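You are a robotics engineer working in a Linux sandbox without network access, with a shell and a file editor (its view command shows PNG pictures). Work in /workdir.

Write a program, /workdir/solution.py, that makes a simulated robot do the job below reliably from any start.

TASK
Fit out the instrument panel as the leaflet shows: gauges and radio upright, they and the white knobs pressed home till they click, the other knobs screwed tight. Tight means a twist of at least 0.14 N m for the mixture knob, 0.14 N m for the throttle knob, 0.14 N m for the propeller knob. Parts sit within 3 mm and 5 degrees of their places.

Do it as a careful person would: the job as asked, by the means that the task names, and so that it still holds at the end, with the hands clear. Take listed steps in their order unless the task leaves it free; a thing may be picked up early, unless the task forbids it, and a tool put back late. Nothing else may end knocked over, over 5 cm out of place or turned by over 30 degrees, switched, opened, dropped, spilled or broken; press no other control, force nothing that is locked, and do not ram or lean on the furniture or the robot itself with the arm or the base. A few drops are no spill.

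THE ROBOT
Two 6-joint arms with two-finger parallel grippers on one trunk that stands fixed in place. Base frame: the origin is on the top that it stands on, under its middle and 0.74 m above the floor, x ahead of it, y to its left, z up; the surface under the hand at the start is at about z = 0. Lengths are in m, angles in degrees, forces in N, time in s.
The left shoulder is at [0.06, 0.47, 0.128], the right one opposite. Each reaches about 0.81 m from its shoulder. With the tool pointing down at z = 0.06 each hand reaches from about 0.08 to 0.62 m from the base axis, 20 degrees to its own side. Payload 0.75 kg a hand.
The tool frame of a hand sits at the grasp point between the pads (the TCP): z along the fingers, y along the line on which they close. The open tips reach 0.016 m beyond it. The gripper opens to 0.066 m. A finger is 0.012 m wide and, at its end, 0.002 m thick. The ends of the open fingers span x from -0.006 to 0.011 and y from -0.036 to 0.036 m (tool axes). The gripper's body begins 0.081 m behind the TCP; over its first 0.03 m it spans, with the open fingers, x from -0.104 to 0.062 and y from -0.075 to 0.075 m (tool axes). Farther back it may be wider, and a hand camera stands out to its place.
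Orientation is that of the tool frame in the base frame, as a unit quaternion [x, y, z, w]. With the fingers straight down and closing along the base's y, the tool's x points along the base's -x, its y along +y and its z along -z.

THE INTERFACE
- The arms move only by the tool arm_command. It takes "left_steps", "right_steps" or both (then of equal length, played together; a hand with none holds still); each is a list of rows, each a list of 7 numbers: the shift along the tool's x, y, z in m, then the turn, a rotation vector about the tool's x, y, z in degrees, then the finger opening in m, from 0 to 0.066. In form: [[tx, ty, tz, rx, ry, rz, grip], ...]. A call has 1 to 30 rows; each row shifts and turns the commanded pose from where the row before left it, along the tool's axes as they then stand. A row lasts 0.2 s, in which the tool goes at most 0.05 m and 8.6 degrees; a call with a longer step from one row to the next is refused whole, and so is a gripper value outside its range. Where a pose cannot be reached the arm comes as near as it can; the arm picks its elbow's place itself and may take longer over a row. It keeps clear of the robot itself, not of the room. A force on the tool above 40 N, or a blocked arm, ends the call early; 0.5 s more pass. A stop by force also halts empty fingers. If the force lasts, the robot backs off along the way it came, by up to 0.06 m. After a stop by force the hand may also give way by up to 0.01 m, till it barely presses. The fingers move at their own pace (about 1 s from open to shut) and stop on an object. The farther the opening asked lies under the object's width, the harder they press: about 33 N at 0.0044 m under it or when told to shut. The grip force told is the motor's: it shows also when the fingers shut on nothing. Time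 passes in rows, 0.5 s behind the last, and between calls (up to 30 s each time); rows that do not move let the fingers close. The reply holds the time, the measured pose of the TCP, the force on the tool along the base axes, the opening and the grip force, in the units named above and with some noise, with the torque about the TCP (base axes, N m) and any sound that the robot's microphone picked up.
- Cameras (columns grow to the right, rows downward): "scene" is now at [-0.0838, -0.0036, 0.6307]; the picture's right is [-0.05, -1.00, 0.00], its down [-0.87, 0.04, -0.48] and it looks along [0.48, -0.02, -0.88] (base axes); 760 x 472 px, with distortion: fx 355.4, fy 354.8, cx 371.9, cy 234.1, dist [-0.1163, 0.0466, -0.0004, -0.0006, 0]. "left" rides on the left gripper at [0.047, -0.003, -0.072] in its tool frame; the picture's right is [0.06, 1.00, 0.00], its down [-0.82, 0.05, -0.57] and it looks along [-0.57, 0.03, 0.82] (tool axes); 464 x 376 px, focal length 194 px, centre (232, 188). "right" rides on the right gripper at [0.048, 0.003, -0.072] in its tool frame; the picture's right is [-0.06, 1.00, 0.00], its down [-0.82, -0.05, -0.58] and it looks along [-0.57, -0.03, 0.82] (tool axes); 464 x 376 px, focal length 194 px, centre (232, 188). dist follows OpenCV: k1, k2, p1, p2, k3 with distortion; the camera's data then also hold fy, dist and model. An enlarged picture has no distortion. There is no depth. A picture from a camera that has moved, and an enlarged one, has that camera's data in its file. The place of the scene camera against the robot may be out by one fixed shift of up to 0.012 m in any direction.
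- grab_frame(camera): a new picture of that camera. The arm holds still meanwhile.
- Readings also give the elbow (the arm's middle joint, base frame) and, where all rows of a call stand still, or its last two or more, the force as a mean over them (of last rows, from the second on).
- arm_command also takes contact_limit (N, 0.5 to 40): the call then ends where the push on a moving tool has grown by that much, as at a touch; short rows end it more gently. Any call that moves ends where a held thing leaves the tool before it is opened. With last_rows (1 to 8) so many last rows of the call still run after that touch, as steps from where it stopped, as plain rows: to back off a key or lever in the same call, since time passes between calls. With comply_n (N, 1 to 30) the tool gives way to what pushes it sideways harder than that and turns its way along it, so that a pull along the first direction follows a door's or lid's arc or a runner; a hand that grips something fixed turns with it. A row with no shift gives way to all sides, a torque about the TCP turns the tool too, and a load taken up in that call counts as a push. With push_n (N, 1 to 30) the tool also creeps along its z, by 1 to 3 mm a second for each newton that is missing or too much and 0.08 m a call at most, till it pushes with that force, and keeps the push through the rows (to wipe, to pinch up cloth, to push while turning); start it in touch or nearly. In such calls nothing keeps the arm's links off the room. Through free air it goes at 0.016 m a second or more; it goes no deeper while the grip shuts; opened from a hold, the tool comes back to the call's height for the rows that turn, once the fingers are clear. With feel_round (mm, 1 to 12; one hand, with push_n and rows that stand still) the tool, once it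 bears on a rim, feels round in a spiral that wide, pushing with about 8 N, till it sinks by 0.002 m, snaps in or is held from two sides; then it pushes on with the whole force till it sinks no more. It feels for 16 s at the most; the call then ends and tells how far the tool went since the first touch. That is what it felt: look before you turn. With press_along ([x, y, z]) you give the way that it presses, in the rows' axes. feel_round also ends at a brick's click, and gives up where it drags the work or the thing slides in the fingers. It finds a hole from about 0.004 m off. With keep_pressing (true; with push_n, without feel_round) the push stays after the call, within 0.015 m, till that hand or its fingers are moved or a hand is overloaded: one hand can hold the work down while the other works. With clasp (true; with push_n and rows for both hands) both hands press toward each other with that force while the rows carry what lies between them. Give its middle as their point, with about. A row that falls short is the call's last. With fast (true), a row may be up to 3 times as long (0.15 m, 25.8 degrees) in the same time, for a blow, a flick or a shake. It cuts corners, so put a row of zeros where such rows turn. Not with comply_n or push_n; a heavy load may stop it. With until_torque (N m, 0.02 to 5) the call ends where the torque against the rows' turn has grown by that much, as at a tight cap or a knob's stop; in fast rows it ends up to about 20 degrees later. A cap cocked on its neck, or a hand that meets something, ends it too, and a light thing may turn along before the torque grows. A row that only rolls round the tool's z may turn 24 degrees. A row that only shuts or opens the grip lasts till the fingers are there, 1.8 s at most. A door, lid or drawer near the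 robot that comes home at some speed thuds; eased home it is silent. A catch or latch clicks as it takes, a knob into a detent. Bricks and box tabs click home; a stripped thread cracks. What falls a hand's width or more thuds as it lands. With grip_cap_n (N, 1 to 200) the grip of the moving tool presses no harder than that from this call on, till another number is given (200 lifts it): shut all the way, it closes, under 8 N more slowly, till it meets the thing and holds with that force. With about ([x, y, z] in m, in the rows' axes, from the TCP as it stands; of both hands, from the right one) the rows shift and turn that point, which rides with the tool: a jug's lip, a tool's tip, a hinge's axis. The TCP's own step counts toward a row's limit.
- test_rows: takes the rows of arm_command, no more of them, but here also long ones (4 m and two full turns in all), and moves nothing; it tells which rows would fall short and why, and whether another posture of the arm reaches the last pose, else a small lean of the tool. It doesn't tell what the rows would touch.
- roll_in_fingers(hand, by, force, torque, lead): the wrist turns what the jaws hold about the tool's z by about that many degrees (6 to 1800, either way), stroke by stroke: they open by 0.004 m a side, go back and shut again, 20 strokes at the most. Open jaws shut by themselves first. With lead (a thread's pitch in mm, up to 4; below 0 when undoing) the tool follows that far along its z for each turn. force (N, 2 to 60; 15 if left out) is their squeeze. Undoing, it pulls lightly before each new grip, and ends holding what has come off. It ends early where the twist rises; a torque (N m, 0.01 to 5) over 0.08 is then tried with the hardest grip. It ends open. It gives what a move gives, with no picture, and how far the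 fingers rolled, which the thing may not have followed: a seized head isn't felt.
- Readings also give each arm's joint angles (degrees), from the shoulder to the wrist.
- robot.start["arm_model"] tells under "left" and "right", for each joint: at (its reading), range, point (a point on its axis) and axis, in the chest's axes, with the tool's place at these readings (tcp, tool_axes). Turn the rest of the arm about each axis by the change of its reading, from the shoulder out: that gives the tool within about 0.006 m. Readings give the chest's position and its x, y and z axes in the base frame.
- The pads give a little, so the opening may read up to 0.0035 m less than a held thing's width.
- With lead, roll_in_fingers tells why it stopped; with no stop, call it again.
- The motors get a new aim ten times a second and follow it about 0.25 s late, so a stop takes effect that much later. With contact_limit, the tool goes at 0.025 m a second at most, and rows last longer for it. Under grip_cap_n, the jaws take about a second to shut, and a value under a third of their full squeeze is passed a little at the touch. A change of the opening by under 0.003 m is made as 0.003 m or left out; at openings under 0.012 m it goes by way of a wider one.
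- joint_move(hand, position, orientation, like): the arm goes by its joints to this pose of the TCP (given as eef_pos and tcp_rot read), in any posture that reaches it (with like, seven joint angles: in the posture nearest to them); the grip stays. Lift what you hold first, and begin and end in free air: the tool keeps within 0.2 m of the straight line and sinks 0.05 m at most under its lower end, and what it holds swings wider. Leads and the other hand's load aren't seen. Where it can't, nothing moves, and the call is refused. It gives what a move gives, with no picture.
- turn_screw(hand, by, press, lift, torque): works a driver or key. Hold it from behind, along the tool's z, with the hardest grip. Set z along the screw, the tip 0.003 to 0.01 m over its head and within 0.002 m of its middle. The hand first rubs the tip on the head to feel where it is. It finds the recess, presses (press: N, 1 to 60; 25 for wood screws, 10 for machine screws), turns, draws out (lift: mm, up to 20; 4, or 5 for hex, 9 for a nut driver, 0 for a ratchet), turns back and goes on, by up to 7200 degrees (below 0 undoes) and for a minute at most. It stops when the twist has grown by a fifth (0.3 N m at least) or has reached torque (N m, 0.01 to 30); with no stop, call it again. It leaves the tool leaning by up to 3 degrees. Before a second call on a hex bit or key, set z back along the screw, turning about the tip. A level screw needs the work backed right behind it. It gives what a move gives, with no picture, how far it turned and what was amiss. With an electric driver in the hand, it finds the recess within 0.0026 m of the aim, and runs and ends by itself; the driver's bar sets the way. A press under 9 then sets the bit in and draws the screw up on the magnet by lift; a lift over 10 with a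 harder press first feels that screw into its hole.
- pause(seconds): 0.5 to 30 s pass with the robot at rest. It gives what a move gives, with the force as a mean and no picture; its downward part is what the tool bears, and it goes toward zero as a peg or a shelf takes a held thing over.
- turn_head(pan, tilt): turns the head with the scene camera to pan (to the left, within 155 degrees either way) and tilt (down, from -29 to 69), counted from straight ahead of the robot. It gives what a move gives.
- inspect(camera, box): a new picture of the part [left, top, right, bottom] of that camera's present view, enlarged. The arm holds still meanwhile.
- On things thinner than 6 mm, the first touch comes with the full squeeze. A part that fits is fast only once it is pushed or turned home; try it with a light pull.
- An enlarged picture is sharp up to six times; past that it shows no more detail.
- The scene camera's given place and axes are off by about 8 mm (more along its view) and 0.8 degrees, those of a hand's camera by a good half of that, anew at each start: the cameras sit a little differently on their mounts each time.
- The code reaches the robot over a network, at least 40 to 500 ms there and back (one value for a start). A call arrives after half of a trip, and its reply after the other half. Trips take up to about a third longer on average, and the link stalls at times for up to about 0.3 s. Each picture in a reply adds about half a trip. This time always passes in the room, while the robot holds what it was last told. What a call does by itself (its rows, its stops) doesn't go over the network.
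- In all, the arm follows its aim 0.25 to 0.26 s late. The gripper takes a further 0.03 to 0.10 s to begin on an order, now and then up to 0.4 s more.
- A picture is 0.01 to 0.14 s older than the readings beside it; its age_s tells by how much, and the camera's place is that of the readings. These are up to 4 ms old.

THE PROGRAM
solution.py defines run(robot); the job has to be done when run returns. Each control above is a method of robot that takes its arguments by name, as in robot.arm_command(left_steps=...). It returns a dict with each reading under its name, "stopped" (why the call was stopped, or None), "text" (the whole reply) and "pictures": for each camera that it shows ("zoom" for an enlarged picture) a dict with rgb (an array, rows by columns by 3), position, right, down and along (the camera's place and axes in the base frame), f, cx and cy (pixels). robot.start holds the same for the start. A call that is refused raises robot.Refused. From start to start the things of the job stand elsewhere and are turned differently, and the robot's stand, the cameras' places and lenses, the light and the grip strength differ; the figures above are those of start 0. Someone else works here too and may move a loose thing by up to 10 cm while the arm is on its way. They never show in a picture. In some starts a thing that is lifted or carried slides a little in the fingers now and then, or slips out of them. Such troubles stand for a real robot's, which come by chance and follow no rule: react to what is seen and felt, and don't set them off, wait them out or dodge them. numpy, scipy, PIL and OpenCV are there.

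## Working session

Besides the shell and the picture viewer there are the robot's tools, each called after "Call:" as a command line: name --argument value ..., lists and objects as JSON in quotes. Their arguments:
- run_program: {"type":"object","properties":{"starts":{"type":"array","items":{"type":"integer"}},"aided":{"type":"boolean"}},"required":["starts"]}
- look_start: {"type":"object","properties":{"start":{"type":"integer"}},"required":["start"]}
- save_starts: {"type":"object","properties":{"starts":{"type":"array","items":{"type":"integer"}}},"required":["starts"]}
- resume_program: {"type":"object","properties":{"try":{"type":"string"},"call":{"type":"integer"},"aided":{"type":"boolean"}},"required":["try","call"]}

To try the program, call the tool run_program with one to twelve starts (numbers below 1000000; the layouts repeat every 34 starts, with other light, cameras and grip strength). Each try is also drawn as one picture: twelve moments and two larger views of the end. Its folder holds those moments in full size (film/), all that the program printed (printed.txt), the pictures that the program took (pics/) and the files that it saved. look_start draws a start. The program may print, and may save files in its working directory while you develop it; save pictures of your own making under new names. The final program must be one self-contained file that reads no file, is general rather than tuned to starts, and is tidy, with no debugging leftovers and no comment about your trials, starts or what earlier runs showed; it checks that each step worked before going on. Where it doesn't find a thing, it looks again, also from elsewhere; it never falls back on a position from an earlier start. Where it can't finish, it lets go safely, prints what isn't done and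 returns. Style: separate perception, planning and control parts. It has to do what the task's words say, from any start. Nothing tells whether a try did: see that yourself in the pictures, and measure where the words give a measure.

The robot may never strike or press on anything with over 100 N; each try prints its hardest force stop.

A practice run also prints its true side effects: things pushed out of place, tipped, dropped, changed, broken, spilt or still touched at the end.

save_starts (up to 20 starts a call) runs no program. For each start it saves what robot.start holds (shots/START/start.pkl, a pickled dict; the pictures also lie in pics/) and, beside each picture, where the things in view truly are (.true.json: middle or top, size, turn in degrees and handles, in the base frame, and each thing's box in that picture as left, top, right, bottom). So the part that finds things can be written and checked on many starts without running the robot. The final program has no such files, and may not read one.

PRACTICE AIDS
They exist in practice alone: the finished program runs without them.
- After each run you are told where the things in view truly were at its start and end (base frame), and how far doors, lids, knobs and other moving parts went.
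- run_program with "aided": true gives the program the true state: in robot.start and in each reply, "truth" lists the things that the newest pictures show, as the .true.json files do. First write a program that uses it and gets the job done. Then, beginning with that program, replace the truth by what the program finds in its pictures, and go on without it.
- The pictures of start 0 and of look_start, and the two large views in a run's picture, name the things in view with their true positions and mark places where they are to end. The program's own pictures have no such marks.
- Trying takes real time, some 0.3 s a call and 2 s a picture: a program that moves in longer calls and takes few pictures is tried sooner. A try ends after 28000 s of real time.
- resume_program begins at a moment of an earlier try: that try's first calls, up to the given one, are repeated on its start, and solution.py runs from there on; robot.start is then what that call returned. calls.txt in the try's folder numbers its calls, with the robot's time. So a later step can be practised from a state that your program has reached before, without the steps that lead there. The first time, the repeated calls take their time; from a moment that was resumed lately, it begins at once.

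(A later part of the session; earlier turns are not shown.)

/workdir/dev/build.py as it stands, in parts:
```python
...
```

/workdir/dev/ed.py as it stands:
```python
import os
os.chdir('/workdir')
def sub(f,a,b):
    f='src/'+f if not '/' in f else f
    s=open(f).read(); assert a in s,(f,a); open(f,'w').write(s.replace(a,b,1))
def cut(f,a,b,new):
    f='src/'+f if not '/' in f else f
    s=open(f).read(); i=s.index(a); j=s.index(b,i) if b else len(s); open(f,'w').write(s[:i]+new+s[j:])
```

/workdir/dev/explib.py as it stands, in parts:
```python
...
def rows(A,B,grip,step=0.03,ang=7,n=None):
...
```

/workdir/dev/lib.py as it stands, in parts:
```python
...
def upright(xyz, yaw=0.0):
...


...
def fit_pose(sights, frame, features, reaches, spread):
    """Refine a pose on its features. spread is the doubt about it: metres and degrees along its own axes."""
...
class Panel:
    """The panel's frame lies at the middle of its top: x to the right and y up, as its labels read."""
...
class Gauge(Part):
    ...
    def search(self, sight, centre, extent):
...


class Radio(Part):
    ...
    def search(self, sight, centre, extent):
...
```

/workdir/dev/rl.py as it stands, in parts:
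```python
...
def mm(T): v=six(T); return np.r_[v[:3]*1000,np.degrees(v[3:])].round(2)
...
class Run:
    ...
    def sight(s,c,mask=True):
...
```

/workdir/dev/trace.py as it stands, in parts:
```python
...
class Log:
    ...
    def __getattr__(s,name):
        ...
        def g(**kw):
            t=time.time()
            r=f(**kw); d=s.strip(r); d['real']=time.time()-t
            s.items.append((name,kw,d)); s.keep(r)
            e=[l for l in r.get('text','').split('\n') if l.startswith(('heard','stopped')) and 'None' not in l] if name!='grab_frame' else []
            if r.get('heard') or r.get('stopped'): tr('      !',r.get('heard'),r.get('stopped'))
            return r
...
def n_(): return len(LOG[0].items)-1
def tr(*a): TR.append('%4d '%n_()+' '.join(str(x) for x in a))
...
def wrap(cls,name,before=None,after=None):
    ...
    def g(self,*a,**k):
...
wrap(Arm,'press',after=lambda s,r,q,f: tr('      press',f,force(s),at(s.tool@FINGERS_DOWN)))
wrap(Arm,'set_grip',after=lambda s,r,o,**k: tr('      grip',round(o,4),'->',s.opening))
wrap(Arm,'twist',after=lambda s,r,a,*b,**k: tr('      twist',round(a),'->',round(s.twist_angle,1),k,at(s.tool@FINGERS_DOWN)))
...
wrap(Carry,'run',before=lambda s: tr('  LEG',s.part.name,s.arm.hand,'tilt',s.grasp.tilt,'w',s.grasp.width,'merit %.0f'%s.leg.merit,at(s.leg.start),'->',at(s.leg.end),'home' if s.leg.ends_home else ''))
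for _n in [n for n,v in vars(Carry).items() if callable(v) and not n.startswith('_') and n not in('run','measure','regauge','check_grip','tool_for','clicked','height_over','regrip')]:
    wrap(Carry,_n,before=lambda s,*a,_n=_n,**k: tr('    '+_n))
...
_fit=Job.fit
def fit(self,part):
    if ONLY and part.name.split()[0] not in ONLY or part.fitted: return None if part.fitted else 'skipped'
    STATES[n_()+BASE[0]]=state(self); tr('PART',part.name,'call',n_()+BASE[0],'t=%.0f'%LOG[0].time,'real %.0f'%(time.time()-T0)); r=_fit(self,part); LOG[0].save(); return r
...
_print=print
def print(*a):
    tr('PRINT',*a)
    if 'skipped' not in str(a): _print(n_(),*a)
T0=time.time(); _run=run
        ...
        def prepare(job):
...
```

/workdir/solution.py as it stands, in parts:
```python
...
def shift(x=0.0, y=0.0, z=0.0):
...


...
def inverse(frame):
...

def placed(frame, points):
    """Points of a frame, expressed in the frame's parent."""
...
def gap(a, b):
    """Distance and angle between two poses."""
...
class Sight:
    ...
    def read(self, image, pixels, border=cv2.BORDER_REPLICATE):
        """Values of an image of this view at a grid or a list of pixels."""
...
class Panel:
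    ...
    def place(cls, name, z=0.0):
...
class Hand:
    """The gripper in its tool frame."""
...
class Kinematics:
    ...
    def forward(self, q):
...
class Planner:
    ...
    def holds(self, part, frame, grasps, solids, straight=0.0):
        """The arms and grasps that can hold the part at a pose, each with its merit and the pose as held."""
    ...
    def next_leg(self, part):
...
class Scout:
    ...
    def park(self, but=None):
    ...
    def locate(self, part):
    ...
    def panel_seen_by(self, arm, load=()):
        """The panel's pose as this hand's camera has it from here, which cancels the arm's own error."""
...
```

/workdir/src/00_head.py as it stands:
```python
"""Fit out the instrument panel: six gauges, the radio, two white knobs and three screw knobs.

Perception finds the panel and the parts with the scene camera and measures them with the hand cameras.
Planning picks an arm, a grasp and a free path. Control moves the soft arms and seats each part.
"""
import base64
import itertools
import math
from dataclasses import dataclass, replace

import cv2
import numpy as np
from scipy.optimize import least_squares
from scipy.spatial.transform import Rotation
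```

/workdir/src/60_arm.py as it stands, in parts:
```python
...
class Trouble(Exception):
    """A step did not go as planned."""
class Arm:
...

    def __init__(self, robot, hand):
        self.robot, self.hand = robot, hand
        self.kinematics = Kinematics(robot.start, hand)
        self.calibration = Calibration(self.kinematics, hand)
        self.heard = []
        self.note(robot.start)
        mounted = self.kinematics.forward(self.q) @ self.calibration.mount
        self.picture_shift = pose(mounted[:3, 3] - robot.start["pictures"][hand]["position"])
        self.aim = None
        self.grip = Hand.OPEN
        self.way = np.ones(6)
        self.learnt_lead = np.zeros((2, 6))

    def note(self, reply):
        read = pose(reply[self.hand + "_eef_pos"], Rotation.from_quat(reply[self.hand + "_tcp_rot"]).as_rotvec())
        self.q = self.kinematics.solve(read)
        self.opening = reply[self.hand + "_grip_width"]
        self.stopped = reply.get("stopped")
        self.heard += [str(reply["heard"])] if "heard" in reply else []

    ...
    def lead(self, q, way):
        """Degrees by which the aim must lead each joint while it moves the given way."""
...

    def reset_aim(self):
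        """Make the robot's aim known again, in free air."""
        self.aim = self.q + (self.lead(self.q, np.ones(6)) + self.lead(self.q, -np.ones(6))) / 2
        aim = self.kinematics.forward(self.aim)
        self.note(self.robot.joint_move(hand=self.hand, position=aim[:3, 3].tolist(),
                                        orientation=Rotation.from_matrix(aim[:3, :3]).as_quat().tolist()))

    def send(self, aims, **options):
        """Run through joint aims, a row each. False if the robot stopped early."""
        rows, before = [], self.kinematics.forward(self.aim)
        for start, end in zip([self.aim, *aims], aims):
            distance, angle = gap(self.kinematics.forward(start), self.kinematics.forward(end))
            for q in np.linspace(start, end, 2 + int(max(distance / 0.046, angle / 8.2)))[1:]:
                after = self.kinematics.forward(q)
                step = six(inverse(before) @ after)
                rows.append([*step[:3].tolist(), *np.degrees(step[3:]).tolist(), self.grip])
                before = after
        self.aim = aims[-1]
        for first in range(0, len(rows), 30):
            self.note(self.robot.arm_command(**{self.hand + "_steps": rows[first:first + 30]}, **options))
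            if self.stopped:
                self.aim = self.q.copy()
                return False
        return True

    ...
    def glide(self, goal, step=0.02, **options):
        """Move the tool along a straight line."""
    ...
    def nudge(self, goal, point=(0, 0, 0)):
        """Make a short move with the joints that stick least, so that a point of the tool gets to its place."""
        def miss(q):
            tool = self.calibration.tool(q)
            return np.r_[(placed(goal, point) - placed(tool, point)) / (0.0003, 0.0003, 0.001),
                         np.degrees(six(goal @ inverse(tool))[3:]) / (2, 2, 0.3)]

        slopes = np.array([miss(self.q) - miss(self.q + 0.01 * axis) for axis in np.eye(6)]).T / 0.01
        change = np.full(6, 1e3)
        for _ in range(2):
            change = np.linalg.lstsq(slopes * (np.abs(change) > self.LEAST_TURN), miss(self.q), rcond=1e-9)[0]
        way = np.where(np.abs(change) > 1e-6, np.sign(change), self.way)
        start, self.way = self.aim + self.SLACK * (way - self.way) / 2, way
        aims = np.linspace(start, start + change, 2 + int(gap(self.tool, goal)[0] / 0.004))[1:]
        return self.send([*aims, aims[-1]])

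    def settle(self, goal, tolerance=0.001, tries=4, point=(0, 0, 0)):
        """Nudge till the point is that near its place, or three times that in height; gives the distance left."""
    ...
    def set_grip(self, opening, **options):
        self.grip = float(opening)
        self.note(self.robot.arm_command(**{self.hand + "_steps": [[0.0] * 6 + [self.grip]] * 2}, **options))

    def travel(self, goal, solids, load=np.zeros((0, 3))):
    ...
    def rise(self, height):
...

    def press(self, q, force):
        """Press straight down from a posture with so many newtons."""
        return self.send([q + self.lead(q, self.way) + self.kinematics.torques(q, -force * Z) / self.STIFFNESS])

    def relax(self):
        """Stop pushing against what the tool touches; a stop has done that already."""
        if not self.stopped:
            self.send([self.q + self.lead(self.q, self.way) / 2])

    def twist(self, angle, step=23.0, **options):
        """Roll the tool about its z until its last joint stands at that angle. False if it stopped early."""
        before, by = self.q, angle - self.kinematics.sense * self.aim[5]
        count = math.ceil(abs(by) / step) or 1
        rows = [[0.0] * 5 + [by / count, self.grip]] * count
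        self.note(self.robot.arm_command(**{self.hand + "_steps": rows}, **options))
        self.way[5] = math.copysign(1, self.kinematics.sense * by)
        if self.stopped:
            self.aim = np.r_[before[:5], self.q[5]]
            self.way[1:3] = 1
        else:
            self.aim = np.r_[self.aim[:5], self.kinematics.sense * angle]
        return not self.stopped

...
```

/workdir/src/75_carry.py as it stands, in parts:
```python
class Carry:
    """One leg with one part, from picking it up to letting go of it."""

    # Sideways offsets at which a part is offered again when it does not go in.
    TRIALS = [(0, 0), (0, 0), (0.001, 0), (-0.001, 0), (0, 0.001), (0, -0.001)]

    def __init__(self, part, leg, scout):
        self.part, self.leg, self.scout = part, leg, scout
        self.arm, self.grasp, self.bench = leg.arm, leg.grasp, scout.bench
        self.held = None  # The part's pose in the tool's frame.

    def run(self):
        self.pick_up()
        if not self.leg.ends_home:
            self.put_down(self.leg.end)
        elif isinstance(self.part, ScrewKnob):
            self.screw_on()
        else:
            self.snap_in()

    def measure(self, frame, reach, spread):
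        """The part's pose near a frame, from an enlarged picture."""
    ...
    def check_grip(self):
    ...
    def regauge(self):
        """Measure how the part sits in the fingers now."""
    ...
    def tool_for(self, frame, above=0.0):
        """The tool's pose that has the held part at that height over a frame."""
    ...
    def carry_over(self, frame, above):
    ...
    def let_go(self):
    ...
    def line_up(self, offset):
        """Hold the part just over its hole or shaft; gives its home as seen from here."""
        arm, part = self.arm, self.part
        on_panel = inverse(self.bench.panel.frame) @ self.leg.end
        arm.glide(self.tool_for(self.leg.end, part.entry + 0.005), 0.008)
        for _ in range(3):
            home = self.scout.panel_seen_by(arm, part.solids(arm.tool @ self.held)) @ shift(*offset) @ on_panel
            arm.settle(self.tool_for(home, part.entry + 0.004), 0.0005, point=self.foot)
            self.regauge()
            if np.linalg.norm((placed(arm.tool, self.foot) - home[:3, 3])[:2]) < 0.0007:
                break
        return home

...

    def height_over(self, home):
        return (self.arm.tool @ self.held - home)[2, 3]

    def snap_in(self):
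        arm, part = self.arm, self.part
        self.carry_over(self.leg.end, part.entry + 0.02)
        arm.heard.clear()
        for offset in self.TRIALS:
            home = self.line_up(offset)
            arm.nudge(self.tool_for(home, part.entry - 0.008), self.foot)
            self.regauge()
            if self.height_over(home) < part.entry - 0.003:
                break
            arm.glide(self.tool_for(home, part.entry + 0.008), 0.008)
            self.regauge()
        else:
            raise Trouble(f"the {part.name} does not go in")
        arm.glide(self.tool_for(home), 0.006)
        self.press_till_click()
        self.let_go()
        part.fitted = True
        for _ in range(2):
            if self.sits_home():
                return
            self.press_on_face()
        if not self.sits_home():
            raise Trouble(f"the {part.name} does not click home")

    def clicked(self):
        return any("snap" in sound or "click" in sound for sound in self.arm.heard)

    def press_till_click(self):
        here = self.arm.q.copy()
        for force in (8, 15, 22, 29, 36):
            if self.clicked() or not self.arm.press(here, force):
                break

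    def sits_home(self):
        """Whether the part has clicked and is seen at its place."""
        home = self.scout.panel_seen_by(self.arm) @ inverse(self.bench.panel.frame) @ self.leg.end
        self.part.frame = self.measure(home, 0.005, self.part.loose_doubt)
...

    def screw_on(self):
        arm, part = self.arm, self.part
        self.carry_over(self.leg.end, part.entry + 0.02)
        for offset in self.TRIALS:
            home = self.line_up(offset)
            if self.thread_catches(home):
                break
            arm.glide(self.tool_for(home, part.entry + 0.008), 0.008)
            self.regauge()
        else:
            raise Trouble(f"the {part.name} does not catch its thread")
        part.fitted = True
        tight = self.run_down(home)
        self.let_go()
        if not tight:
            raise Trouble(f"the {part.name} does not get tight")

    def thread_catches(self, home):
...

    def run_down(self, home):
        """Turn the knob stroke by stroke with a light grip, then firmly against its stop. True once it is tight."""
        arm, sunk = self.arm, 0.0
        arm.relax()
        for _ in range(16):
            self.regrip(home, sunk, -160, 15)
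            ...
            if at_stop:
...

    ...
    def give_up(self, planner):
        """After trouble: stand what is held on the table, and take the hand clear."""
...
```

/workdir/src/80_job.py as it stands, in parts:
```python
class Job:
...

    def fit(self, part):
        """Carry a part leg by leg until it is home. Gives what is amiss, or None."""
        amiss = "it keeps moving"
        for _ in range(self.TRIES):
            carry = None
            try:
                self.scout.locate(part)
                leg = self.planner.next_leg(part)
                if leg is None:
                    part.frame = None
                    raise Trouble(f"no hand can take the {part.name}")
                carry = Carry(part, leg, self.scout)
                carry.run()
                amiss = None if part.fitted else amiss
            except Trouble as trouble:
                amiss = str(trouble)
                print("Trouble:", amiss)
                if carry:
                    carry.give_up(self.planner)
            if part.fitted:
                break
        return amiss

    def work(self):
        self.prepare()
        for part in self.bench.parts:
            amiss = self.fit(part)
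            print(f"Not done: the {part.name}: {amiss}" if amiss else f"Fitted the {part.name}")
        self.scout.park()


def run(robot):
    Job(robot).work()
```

```bash
cd /workdir/dev; cat > e1.py <<'E'
from ed import *
f='60_arm.py'
sub(f,'''        self.opening = reply[self.hand + "_grip_width"]
''','''        self.opening = reply[self.hand + "_grip_width"]
        self.posture = list(reply[self.hand + "_joint angles"])
''')
cut(f,'    def reset_aim(self):','    def send(','''    def reset_aim(self):
        """Make the robot's aim known again, in free air."""
        aim = self.q + (self.lead(self.q, np.ones(6)) + self.lead(self.q, -np.ones(6))) / 2
        tool = self.kinematics.forward(aim)
        try:
            self.note(self.robot.joint_move(hand=self.hand, position=tool[:3, 3].tolist(), like=self.posture,
                                            orientation=Rotation.from_matrix(tool[:3, :3]).as_quat().tolist()))
            self.aim = aim
        except self.robot.Refused:
            print(f"The {self.hand} arm keeps its old aim")

    def command(self, rows, **options):
        try:
            self.note(self.robot.arm_command(**{self.hand + "_steps": rows}, **options))
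        except self.robot.Refused as refusal:
            raise Trouble(f"a move of the {self.hand} arm was refused: {refusal}") from refusal

''')
sub(f,'''        self.aim = None
''','''        self.aim = self.q.copy()
''')
sub(f,'''            self.note(self.robot.arm_command(**{self.hand + "_steps": rows[first:first + 30]}, **options))
''','''            self.command(rows[first:first + 30], **options)
''')
sub(f,'''        self.note(self.robot.arm_command(**{self.hand + "_steps": [[0.0] * 6 + [self.grip]] * 2}, **options))
''','''        self.command([[0.0] * 6 + [self.grip]] * 2, **options)
''')
sub(f,'''        rows = [[0.0] * 5 + [by / count, self.grip]] * count
        self.note(self.robot.arm_command(**{self.hand + "_steps": rows}, **options))
''','''        self.command([[0.0] * 5 + [by / count, self.grip]] * count, **options)
''')
cut(f,'    def press(self','    def relax','''    def press(self, q, force):
        """Press straight down from a posture with so many newtons."""
        torques = self.kinematics.torques(q, -force * Z)
        self.way = np.where(np.abs(torques) > 0.5, np.sign(torques), self.way)
        self.send([q + self.lead(q, self.way) * (np.abs(torques) > 0.5) + torques / self.STIFFNESS])

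    def feel_round(self):
        """Let the robot seek the hole under what the hand holds."""
        self.command([[0.0] * 6 + [self.grip]] * 3, push_n=12, feel_round=4, press_along=(-self.tool[2, :3]).tolist())
        self.aim = self.q.copy()

''')
f='75_carry.py'
cut(f,'    # Sideways offsets','    def __init__','''    # Sideways offsets at which a part is offered again when it does not go in.
    OFFSETS = [(0, 0), (0, 0), (0.001, 0), (-0.001, 0), (0, 0.001), (0, -0.001)]

''')
s=open('src/'+f).read().replace('self.TRIALS','self.OFFSETS'); open('src/'+f,'w').write(s)
cut(f,'    def height_over(','    def screw_on','''    def height_over(self, home):
        """How high the held part is over its home. In touch with the panel it is not always seen well."""
        self.check_grip()
        with contextlib.suppress(Trouble):
            self.regauge()
        return (self.arm.tool @ self.held - home)[2, 3]

    def enters(self, home):
        """Lower the part into its hole or onto its shaft, feeling round if it lands on the rim."""
        inside = self.part.entry - 0.003
        self.arm.nudge(self.tool_for(home, self.part.entry - 0.008), self.foot)
        if self.height_over(home) < inside:
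            return True
        self.arm.feel_round()
        return self.height_over(home) < inside

    def offer(self, goes_on):
        """Offer the part at its place until a test says that it is on; gives its home."""
        self.carry_over(self.leg.end, self.part.entry + 0.02)
        self.arm.heard.clear()
        for offset in self.OFFSETS:
            home = self.line_up(offset)
            if goes_on(home):
                return home
            self.arm.glide(self.tool_for(home, self.part.entry + 0.008), 0.008)
            self.regauge()
        raise Trouble(f"the {self.part.name} does not go on")

    def snap_in(self):
        home = self.offer(self.enters)
        if not self.clicked():
            self.arm.glide(self.tool_for(home, -0.001), 0.006)
        self.press_till_click((10, 17, 24, 31))
        self.let_go()
        self.part.fitted = True
        for _ in range(3):
            if self.sits_home():
                return
            self.press_on_face()
        if not self.sits_home():
            raise Trouble(f"the {self.part.name} does not click home")

    def clicked(self):
        return any("snap" in sound or "click" in sound for sound in self.arm.heard)

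    def press_till_click(self, forces):
        here = self.arm.q.copy()
        for force in forces:
            if not self.clicked():
                self.arm.press(here, force)

    def sits_home(self):
        """Whether the part has clicked and is seen at its place."""
        home = self.scout.panel_seen_by(self.arm) @ inverse(self.bench.panel.frame) @ self.leg.end
        self.part.frame = self.measure(home, 0.005, self.part.loose_doubt)
        distance, angle = gap(self.part.frame, home)
        return self.clicked() and distance < 0.003 and angle < 4

    def press_on_face(self):
        """Press the part with the shut fingertips."""
        arm, tips = self.arm, (0.003, 0, Hand.TIP)
        touch = self.leg.end @ self.grasp.frame
        touch[:3, 3] += self.part.frame[:3, 3] - placed(touch, tips)
        arm.set_grip(0)
        arm.glide(shift(z=0.008) @ touch)
        arm.settle(shift(z=0.007) @ touch, point=tips)
        arm.glide(shift(z=-0.003) @ touch, 0.004)
        self.press_till_click((17, 25, 33, 41, 48))
        arm.relax()
        arm.rise(0.05)
        arm.set_grip(self.grasp.opening)
        arm.reset_aim()

''')
cut(f,'    def screw_on(','    def run_down','''    def screw_on(self):
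        home = self.offer(self.thread_catches)
        self.part.fitted = True
        tight = self.run_down(home)
        self.let_go()
        if not tight:
            raise Trouble(f"the {self.part.name} does not get tight")

    def thread_catches(self, home):
        """Press the knob on, turn it and try it with a light pull."""
        arm = self.arm
        arm.nudge(self.tool_for(home, -0.005), self.foot)
        arm.twist(160, until_torque=0.15)
        arm.glide(shift(z=0.009) @ arm.tool, 0.003)
        return self.height_over(home) < 0.004

''')
sub(f,'''        for _ in range(3):
            home = self.scout.panel_seen_by''','''        for _ in range(2):
            home = self.scout.panel_seen_by''')
sub('00_head.py','import base64\n','import base64\nimport contextlib\n')
cut('80_job.py','    def fit(self','def run(','''    def fit(self, part):
        """Carry a part leg by leg until it is home. Gives what is amiss, or None."""
        if isinstance(part, PushKnob) and not any(other.fitted for other in self.bench.parts if other.name == "radio"):
            return "the radio is not in"
        amiss = "it does not stay where it is put"
        for _ in range(self.TRIES):
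            carry = None
            try:
                self.scout.locate(part)
                leg = self.planner.next_leg(part)
                if leg is None:
                    part.frame = None
                    raise Trouble(f"no hand can take the {part.name}")
                carry = Carry(part, leg, self.scout)
                carry.run()
                amiss = None if part.fitted else amiss
            except Trouble as trouble:
                amiss = str(trouble)
                print("Trouble:", amiss)
                if carry:
                    with contextlib.suppress(Trouble):
                        carry.give_up(self.planner)
            if part.fitted:
                break
        return amiss

    def work(self):
        try:
            self.prepare()
        except Trouble as trouble:
            print("Nothing is done:", trouble)
            return
        for part in self.bench.parts:
            amiss = self.fit(part)
            print(f"Not done: the {part.name}: {amiss}" if amiss else f"Fitted the {part.name}")
        with contextlib.suppress(Trouble):
            self.scout.park()


''')
E
python3 e1.py; python3 - <<'E'
import re
s=open('/workdir/dev/trace.py').read()
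s=s.replace("'height_over','regrip')]","'height_over','regrip','offer')]")
s=s.replace("wrap(Arm,'set_grip'","wrap(Arm,'feel_round',after=lambda s,r: tr('      felt',LOG[0].items[-1][2].get('the %s tool went since the first touch'%s.hand)))\nwrap(Arm,'set_grip'")
s=s.replace("if 'skipped' not in str(a): _print(n_(),*a)","if 'skipped' not in str(a) and 'Fitted' not in str(a): _print(n_(),*a)")
s=s.replace("tr('      !',r.get('heard'),r.get('stopped'))","tr('      !',r.get('heard'),str(r.get('stopped')).split(';')[0].replace('(the readings are from after the stop)','')[:110])")
open('/workdir/dev/trace.py','w').write(s)
E
python3 build.py dev; python3 -c "import ast;ast.parse(open('/workdir/solution.py').read())"
```

```text
(no output)
```

Call:
run_program --starts '[0,1,2,3]' --aided true

```text
start 0: the program ran to its end; ended at 105 s after 44 calls; force stops 0; side effects: none; picture: runs/020_start0/film.png
truly, at the start (base frame, m): airspeed gauge middle [0.383, 0.33, 0.017], turned 105.0 degrees; horizon gauge middle [0.166, 0.201, 0.023], turned 134.0 degrees; altitude gauge middle [0.496, 0.338, 0.02], turned -138.0 degrees; turn gauge middle [0.454, -0.014, 0.018], turned 75.0 degrees; heading gauge middle [0.114, 0.301, 0.021], turned 45.0 degrees; climb gauge middle [0.399, 0.232, 0.015], turned 34.0 degrees; radio module middle [0.331, -0.331, 0.016], turned 145.0 degrees; radio knob middle [0.108, -0.123, 0.007], turned -165.0 degrees; radio knob middle [0.439, -0.18, 0.007], turned -163.0 degrees; mixture knob middle [0.083, 0.027, 0.01], turned 112.0 degrees; throttle knob middle [0.272, -0.465, 0.01], turned 157.0 degrees; propeller knob middle [0.183, -0.279, 0.01], turned -37.0 degrees; leaflet middle [0.625, -0.008, 0.133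], turned -83.0 degrees
truly, at the end (base frame, m): airspeed gauge middle [0.383, 0.33, 0.017], turned 105.0 degrees; horizon gauge middle [0.166, 0.201, 0.023], turned 134.0 degrees; altitude gauge middle [0.496, 0.338, 0.02], turned -138.0 degrees; turn gauge middle [0.454, -0.014, 0.018], turned 75.0 degrees; heading gauge middle [0.114, 0.301, 0.021], turned 45.0 degrees; climb gauge middle [0.399, 0.232, 0.015], turned 34.0 degrees; radio module middle [0.331, -0.331, 0.016], turned 145.0 degrees; radio knob middle [0.108, -0.123, 0.007], turned -165.0 degrees; radio knob middle [0.439, -0.18, 0.007], turned -163.0 degrees; mixture knob middle [0.083, 0.027, 0.01], turned 112.0 degrees; throttle knob middle [0.272, -0.465, 0.01], turned 157.0 degrees; propeller knob middle [0.183, -0.279, 0.01], turned -37.0 degrees; leaflet middle [0.625, -0.008, 0.133], turned -83.0 degrees
44 Nothing is done: the right hand's camera does not see the panel

start 1: the program ran to its end; ended at 61 s after 24 calls; force stops 1, the hardest at 40 N; side effects: none; picture: runs/020_start1/film.png
truly, at the start (base frame, m): airspeed gauge middle [0.215, 0.129, 0.017], turned -74.0 degrees; horizon gauge middle [0.374, 0.128, 0.023], turned 128.0 degrees; altitude gauge middle [0.212, 0.302, 0.02], turned -24.0 degrees; turn gauge middle [0.103, -0.135, 0.018], turned -65.0 degrees; heading gauge middle [0.114, 0.256, 0.021], turned -24.0 degrees; climb gauge middle [0.257, 0.217, 0.015], turned 107.0 degrees; radio module middle [0.357, -0.518, 0.016], turned 108.0 degrees; radio knob middle [0.441, -0.186, 0.007], turned 78.0 degrees; radio knob middle [0.478, -0.267, 0.007], turned 164.0 degrees; mixture knob middle [0.395, -0.423, 0.01], turned 152.0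 degrees; throttle knob middle [0.281, -0.578, 0.01], turned 162.0 degrees; propeller knob middle [0.154, -0.362, 0.01], turned -18.0 degrees; magnifying glass middle [0.69, 0.38, 0.009], turned -78.0 degrees; leaflet middle [0.626, -0.233, 0.133], turned -95.0 degrees
truly, at the end (base frame, m): airspeed gauge middle [0.215, 0.129, 0.017], turned -74.0 degrees; horizon gauge middle [0.374, 0.128, 0.023], turned 128.0 degrees; altitude gauge middle [0.212, 0.302, 0.02], turned -24.0 degrees; turn gauge middle [0.103, -0.135, 0.018], turned -65.0 degrees; heading gauge middle [0.114, 0.256, 0.021], turned -24.0 degrees; climb gauge middle [0.257, 0.217, 0.015], turned 107.0 degrees; radio module middle [0.357, -0.518, 0.016], turned 108.0 degrees; radio knob middle [0.441, -0.186, 0.007], turned 78.0 degrees; radio knob middle [0.478, -0.267, 0.007], turned 164.0 degrees; mixture knob middle [0.395, -0.423, 0.01], turned 152.0 degrees; throttle knob middle [0.281, -0.578, 0.01], turned 162.0 degrees; propeller knob middle [0.154, -0.362, 0.01], turned -18.0 degrees; leaflet middle [0.626, -0.233, 0.133], turned -95.0 degrees
24 Nothing is done: the left arm was stopped: stopped in row 3 (left hand): the force on the tool passed its limit at 40 N (the readings are from after the stop); the commanded pose is now the measured one

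start 2: the program ran to its end; ended at 69 s after 31 calls; force stops 0; side effects: none; picture: runs/020_start2/film.png
truly, at the start (base frame, m): airspeed gauge middle [0.203, 0.38, 0.017], turned -46.0 degrees; horizon gauge middle [0.42, 0.429, 0.023], turned -6.0 degrees; altitude gauge middle [0.536, 0.513, 0.02], turned -166.0 degrees; turn gauge middle [0.459, 0.338, 0.018], turned 41.0 degrees; heading gauge middle [0.307, 0.412, 0.021], turned -78.0 degrees; climb gauge middle [0.217, 0.555, 0.015], turned -171.0 degrees; radio module middle [0.339, -0.24, 0.016], turned 3.0 degrees; radio knob middle [0.487, -0.22, 0.007], turned 161.0 degrees; radio knob middle [0.534, -0.082, 0.007], turned 39.0 degrees; mixture knob middle [0.486, -0.094, 0.01], turned 7.0 degrees; throttle knob middle [0.469, 0.006, 0.01], turned -106.0 degrees; propeller knob middle [0.08, -0.077, 0.01], turned 4.0 degrees; leaflet middle [0.64, 0.184, 0.133], turned -98.0 degrees
truly, at the end (base frame, m): airspeed gauge middle [0.203, 0.38, 0.017], turned -46.0 degrees; horizon gauge middle [0.42, 0.429, 0.023], turned -6.0 degrees; altitude gauge middle [0.536, 0.513, 0.02], turned -166.0 degrees; turn gauge middle [0.459, 0.338, 0.018], turned 41.0 degrees; heading gauge middle [0.307, 0.412, 0.021], turned -78.0 degrees; climb gauge middle [0.217, 0.555, 0.015], turned -171.0 degrees; radio module middle [0.339, -0.24, 0.016], turned 3.0 degrees; radio knob middle [0.487, -0.22, 0.007], turned 161.0 degrees; radio knob middle [0.534, -0.082, 0.007], turned 39.0 degrees; mixture knob middle [0.486, -0.094, 0.01], turned 7.0 degrees; throttle knob middle [0.469, 0.006, 0.01], turned -106.0 degrees; propeller knob middle [0.08, -0.077, 0.01], turned 4.0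 degrees; leaflet middle [0.64, 0.184, 0.133], turned -98.0 degrees
31 Nothing is done: the left hand's camera does not see the panel

start 3: the program ran to its end; ended at 70 s after 29 calls; force stops 0; side effects: none; picture: runs/020_start3/film.png
truly, at the start (base frame, m): airspeed gauge middle [0.445, 0.123, 0.017], turned -47.0 degrees; horizon gauge middle [0.028, -0.096, 0.023], turned 88.0 degrees; altitude gauge middle [0.322, 0.198, 0.02], turned -150.0 degrees; turn gauge middle [0.501, 0.266, 0.018], turned -104.0 degrees; heading gauge middle [0.135, 0.175, 0.021], turned -135.0 degrees; climb gauge middle [0.294, 0.292, 0.015], turned 7.0 degrees; radio module middle [0.251, -0.615, 0.016], turned 58.0 degrees; radio knob middle [0.063, -0.159, 0.007], turned 71.0 degrees; radio knob middle [0.139, -0.318, 0.007], turned 172.0 degrees; mixture knob middle [0.456, -0.232, 0.01], turned 108.0 degrees; throttle knob middle [0.347, -0.486, 0.01], turned -14.0 degrees; propeller knob middle [0.268, -0.392, 0.01], turned -41.0 degrees; leaflet middle [0.623, -0.034, 0.133], turned -91.0 degrees
truly, at the end (base frame, m): airspeed gauge middle [0.445, 0.123, 0.017], turned -47.0 degrees; horizon gauge middle [0.028, -0.096, 0.023], turned 88.0 degrees; altitude gauge middle [0.322, 0.198, 0.02], turned -150.0 degrees; turn gauge middle [0.501, 0.266, 0.018], turned -104.0 degrees; heading gauge middle [0.135, 0.175, 0.021], turned -135.0 degrees; climb gauge middle [0.294, 0.292, 0.015], turned 7.0 degrees; radio module middle [0.251, -0.615, 0.016], turned 58.0 degrees; radio knob middle [0.063, -0.159, 0.007], turned 71.0 degrees; radio knob middle [0.139, -0.318, 0.007], turned 172.0 degrees; mixture knob middle [0.456, -0.232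, 0.01], turned 108.0 degrees; throttle knob middle [0.347, -0.486, 0.01], turned -14.0 degrees; propeller knob middle [0.268, -0.392, 0.01], turned -41.0 degrees; leaflet middle [0.623, -0.034, 0.133], turned -91.0 degrees
29 Nothing is done: the left hand's camera does not see the panel
```

```bash
cd /workdir/dev; for s in 0 1 2 3; do echo == $s; grep -v found ../runs/020_start$s/trace.txt | cut -c1-140; done
```

```text
== 0
   3       travel left (270 500 300.0 y0 l0.0) [-0.3 -1.9 0.4 -0.5 0.2 -0.2]
   4       travel right (270 -500 300.0 y0 l0.0) [0.8 1.7 0.3 0.3 0.2 -0.1]
   7 panel (304 -47 51.0 y-90 l0.0) leaflet (657 -5 15.0 y8 l0.0)
   7   survey
  16       travel left (298 -17 159.6 y-64 l0.0) [0.9 0.1 -1.2 -0.0 0.2 0.1]
  18       travel left (261 -30 148.8 y27 l20.0) [-1.6 0.6 -2.0 0.3 0.4 -0.1]
  20       travel left (327 -17 157.3 y26 l20.0) [2.2 0.8 -0.7 0.5 -0.5 0.2]
  22       travel left (281 -38 157.3 y-154 l20.0) [-0.1 -0.6 -2.6 0.4 0.1 -0.1]
  24       travel left (347 -5 148.8 y-154 l20.0) [1.5 -0.0 2.0 -0.0 -0.5 0.3]
  26       travel left (310 10 160.1 y-17 l10.0) [0.0 0.4 0.8 -0.0 -0.0 0.1]
  27 calibrated left [ 0.2  0.4 -0.6 -1.  -0.1 -1.5] [10.8  2.5  0.2  2.8  0.7 -0.4] [0.3 0.3 0.1]
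  28       travel left (270 500 300.0 y0 l0.0) [1.3 -1.1 1.3 0.0 -0.1 -0.3]
  29       travel right (297 -58 159.6 y60 l0.0) [0.8 -0.1 -0.7 0.1 0.2 -0.1]
  31       travel right (346 -72 148.8 y150 l20.0) [1.1 -1.0 -1.0 -0.3 -0.2 -0.1]
  33       travel right (282 -35 157.3 y150 l20.0) [-2.9 -3.2 -3.3 -0.7 0.9 0.0]
  35       travel right (326 -59 157.3 y-30 l20.0) [0.1 -1.4 3.7 -0.0 -0.2 0.1]
  37       travel right (262 -22 148.8 y-30 l20.0) [-1.7 -0.4 -1.0 -0.0 0.3 -0.0]
  39       travel right (302 -41 160.1 y105 l10.0) [-0.3 -1.0 -0.9 -0.3 0.4 -0.1]
  41       travel right (310 -45 160.1 y15 l10.0) [-0.3 -0.8 -0.7 -0.4 0.1 0.1]
  43       travel right (317 -65 157.3 y57 l20.0) [-0.1 -0.3 -0.3 -0.2 -0.3 -0.0]
  44 PRINT Nothing is done: the right hand's camera does not see the panel
  44 END t=105 real 116
== 1
   3       travel left (270 500 300.0 y0 l0.0) [4.1 0.3 -0.8 -0.1 -0.2 -0.3]
   4       travel right (270 -500 300.0 y0 l0.0) [3.1 2.1 -3.0 0.2 0.2 0.1]
   7 panel (282 -146 51.0 y-90 l0.0) leaflet (634 -232 15.0 y-4 l0.0)
   7   survey
  16       travel left (276 -35 159.6 y-67 l0.0) [0.8 -0.5 1.0 -0.3 0.0 -0.1]
  18       travel left (237 -47 148.8 y24 l20.0) [-0.7 -1.3 -1.7 -0.4 0.3 -0.3]
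  20       travel left (305 -16 157.3 y24 l20.0) [0.9 2.0 -0.8 0.5 -0.2 -0.1]
  22       travel left (258 -36 157.3 y-156 l20.0) [0.2 -0.1 -6.2 0.7 0.1 0.4]
  24       ! None stopped in row 3 (left hand): the force on the tool passed its limit at 40 N 
  24 PRINT Nothing is done: the left arm was stopped: stopped in row 3 (left hand): the force on the tool passed its limit at 40 N (the read
  24 END t=61 real 94
== 2
   3       travel left (270 500 300.0 y0 l0.0) [0.7 -1.0 -1.1 -0.1 0.2 -0.2]
   4       travel right (270 -500 300.0 y0 l0.0) [1.7 -0.3 -0.7 0.2 0.0 0.1]
   7 panel (276 154 51.0 y-90 l0.0) leaflet (645 193 15.0 y-8 l0.0)
   7   survey
  16       travel left (269 164 159.6 y-56 l0.0) [-0.1 0.4 -0.1 -0.1 0.1 0.3]
  18       travel left (237 126 148.8 y34 l20.0) [-0.8 -0.1 -0.9 0.1 0.0 -0.1]
  20       travel left (298 168 157.3 y34 l20.0) [1.1 0.7 1.0 0.3 -0.4 -0.0]
  22       travel left (255 140 157.3 y-146 l20.0) [0.8 -1.5 3.8 -0.5 -0.1 0.4]
  24       travel left (316 182 148.8 y-146 l20.0) [0.5 0.9 -3.1 0.3 -0.5 0.1]
  26       travel left (283 152 160.1 y-11 l10.0) [0.6 0.3 -2.0 0.1 0.1 -0.2]
  28       travel left (274 148 160.1 y-101 l10.0) [0.1 -1.3 -2.4 0.5 0.2 -0.0]
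  30       travel left (290 133 157.3 y-56 l20.0) [0.1 -0.4 -0.2 -0.1 0.0 -0.2]
  31 PRINT Nothing is done: the left hand's camera does not see the panel
  31 END t=69 real 99
== 3
   3       travel left (270 500 300.0 y0 l0.0) [0.8 -0.7 -1.9 -0.3 0.1 -0.3]
   4       travel right (270 -500 300.0 y0 l0.0) [-0.0 -0.1 -0.2 0.2 0.6 0.2]
   7 panel (279 -166 51.0 y-91 l0.0) leaflet (630 -56 15.0 y-2 l0.0)
   7   survey
  16       travel left (273 -35 159.6 y-67 l0.0) [-0.1 5.1 2.6 -0.1 0.2 -0.1]
  18       travel left (234 -46 148.8 y24 l20.0) [-2.4 -2.2 -0.2 -0.1 0.3 -0.2]
  20       travel left (302 -16 157.3 y24 l20.0) [1.4 2.9 -0.2 0.2 -0.4 0.0]
  22       travel left (255 -35 157.3 y-156 l20.0) [-2.4 -0.4 4.9 -0.6 0.1 -0.1]
  24       travel left (323 -5 148.8 y-156 l20.0) [0.4 -1.9 -0.1 0.0 -0.7 0.0]
  26       travel left (285 -9 160.1 y-20 l10.0) [0.5 1.1 -0.8 0.2 -0.0 -0.1]
  28       travel left (275 -12 160.1 y-110 l10.0) [-2.3 0.7 -7.6 1.0 0.4 0.3]
  29 PRINT Nothing is done: the left hand's camera does not see the panel
  29 END t=70 real 98
```

```bash
cd /workdir/dev; cat > t_cal.py <<'E'
from rl import *
for name in sys.argv[1:]:
    R=Run(name); tr=open(R.dir+'/trace.txt').read(); import re
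    m=re.search(r'panel \((-?\d+) (-?\d+) 51.0 y(-?\d+)',tr); P=Panel(); P.frame=upright((int(m[1])/1e3,int(m[2])/1e3,.051),int(m[3]))
    for c,d in R.S.items():
        if 'tool' not in d or R.L[c][0]!='grab_frame' or c>46: continue
        S=R.sight(c); w=fit_pose([S],P.frame,P.words,(0.03,0.01),(0.012,0.012,0.008,2,2,2)); f=P.measure([S],P.frame,0.03,(0.012,0.012,0.008,2,2,2)); g=P.measure([S],P.frame,0.015,(0.012,0.012,0.008,2,2,2))
        print(name,c,d['hand'],'words',w.agreeing,w.in_view,mm(inverse(P.frame)@w.frame).round(0),'| .03',f.agreeing,f.in_view,'| .015',g.agreeing,g.in_view,mm(inverse(P.frame)@g.frame).round(0))
E
python3 t_cal.py 020_start0 020_start2 020_start3; python3 rl.py 020_start2 16-31
```

```text
020_start0 17 left words 0 8.0 [0. 0. 0. 0. 0. 0.] | .03 0 23.0 | .015 0 23.0 [0. 0. 0. 0. 0. 0.]
020_start0 19 left words 0.0 6.0 [ 4. -9. -2.  0.  0.  0.] | .03 18.0 18.0 | .015 18.0 18.0 [  4. -11.  -2.  -0.  -0.   2.]
020_start0 21 left words 7.0 7.0 [ 2.  0.  2.  0. -0.  1.] | .03 24.0 24.0 | .015 24.0 24.0 [ 1.  0.  2.  0. -0.  1.]
020_start0 23 left words 9.0 9.0 [-0.  0. -0.  0.  0.  0.] | .03 27.0 27.0 | .015 27.0 27.0 [-0.  0. -0.  0.  0.  0.]
020_start0 25 left words 8.0 8.0 [1. 0. 0. 0. 0. 0.] | .03 26.0 26.0 | .015 26.0 26.0 [ 1.  0.  0.  0. -0.  0.]
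020_start0 27 left words 5.0 5.0 [ 0. -0.  0. -0. -0.  0.] | .03 17.0 17.0 | .015 17.0 17.0 [ 0. -0.  0.  0.  0.  0.]
020_start0 30 right words 0 6.0 [0. 0. 0. 0. 0. 0.] | .03 0 19.0 | .015 0 19.0 [0. 0. 0. 0. 0. 0.]
020_start0 32 right words 0 9.0 [0. 0. 0. 0. 0. 0.] | .03 0 27.0 | .015 0 27.0 [0. 0. 0. 0. 0. 0.]
020_start0 34 right words 0.0 8.0 [ 1. -1.  0. -0.  0.  0.] | .03 0 24.0 | .015 0 24.0 [0. 0. 0. 0. 0. 0.]
020_start0 36 right words 0.0 7.0 [ 7. -8.  0. -0.  0.  0.] | .03 7.0 19.0 | .015 7.0 19.0 [ 10. -12.   2.   5.  -1.  -3.]
020_start0 38 right words 0 7.0 [0. 0. 0. 0. 0. 0.] | .03 1.0 21.0 | .015 1.0 21.0 [ 2. -1. -0. -0. -0. -0.]
020_start0 40 right words 0 6.0 [0. 0. 0. 0. 0. 0.] | .03 0 18.0 | .015 0 18.0 [0. 0. 0. 0. 0. 0.]
020_start0 42 right words 0.0 7.0 [ 5. -2. -1.  0. -0.  0.] | .03 0 21.0 | .015 0 21.0 [0. 0. 0. 0. 0. 0.]
020_start0 44 right words 1.0 7.0 [ 2. -8.  2. -0.  0.  0.] | .03 4.0 20.0 | .015 0 21.0 [0. 0. 0. 0. 0. 0.]
020_start2 17 left words 0 6.0 [0. 0. 0. 0. 0. 0.] | .03 0 18.0 | .015 0 18.0 [0. 0. 0. 0. 0. 0.]
020_start2 19 left words 0 7.0 [0. 0. 0. 0. 0. 0.] | .03 0 22.0 | .015 0 22.0 [0. 0. 0. 0. 0. 0.]
020_start2 21 left words 0 7.0 [0. 0. 0. 0. 0. 0.] | .03 0 22.0 | .015 0 22.0 [0. 0. 0. 0. 0. 0.]
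020_start2 23 left words 0 6.0 [0. 0. 0. 0. 0. 0.] | .03 0 20.0 | .015 0 20.0 [0. 0. 0. 0. 0. 0.]
020_start2 25 left words 1.0 7.0 [-2.  7. -2.  0. -0. -0.] | .03 8.0 21.0 | .015 9.0 21.0 [-1. 12. -6.  1.  3.  1.]
020_start2 27 left words 0 7.0 [0. 0. 0. 0. 0. 0.] | .03 0 23.0 | .015 0 23.0 [0. 0. 0. 0. 0. 0.]
020_start2 29 left words 0 8.0 [0. 0. 0. 0. 0. 0.] | .03 0 24.0 | .015 0 24.0 [0. 0. 0. 0. 0. 0.]
020_start2 31 left words 0 6.0 [0. 0. 0. 0. 0. 0.] | .03 0 19.0 | .015 0 19.0 [0. 0. 0. 0. 0. 0.]
020_start3 17 left words 0 8.0 [0. 0. 0. 0. 0. 0.] | .03 0 25.0 | .015 0 25.0 [0. 0. 0. 0. 0. 0.]
020_start3 19 left words 0 4.0 [0. 0. 0. 0. 0. 0.] | .03 0 13.0 | .015 0 13.0 [0. 0. 0. 0. 0. 0.]
020_start3 21 left words 0 5.0 [0. 0. 0. 0. 0. 0.] | .03 0 15.0 | .015 0 15.0 [0. 0. 0. 0. 0. 0.]
020_start3 23 left words 0 5.0 [0. 0. 0. 0. 0. 0.] | .03 0 17.0 | .015 0 17.0 [0. 0. 0. 0. 0. 0.]
020_start3 25 left words 1.0 5.0 [-3.  2. -3.  0. -0. -0.] | .03 4.0 20.0 | .015 4.0 20.0 [-7.  5. -2.  1.  1.  1.]
020_start3 27 left words 0 5.0 [0. 0. 0. 0. 0. 0.] | .03 0 15.0 | .015 0 15.0 [0. 0. 0. 0. 0. 0.]
020_start3 29 left words 0 9.0 [0. 0. 0. 0. 0. 0.] | .03 0 28.0 | .015 0 28.0 [0. 0. 0. 0. 0. 0.]
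```

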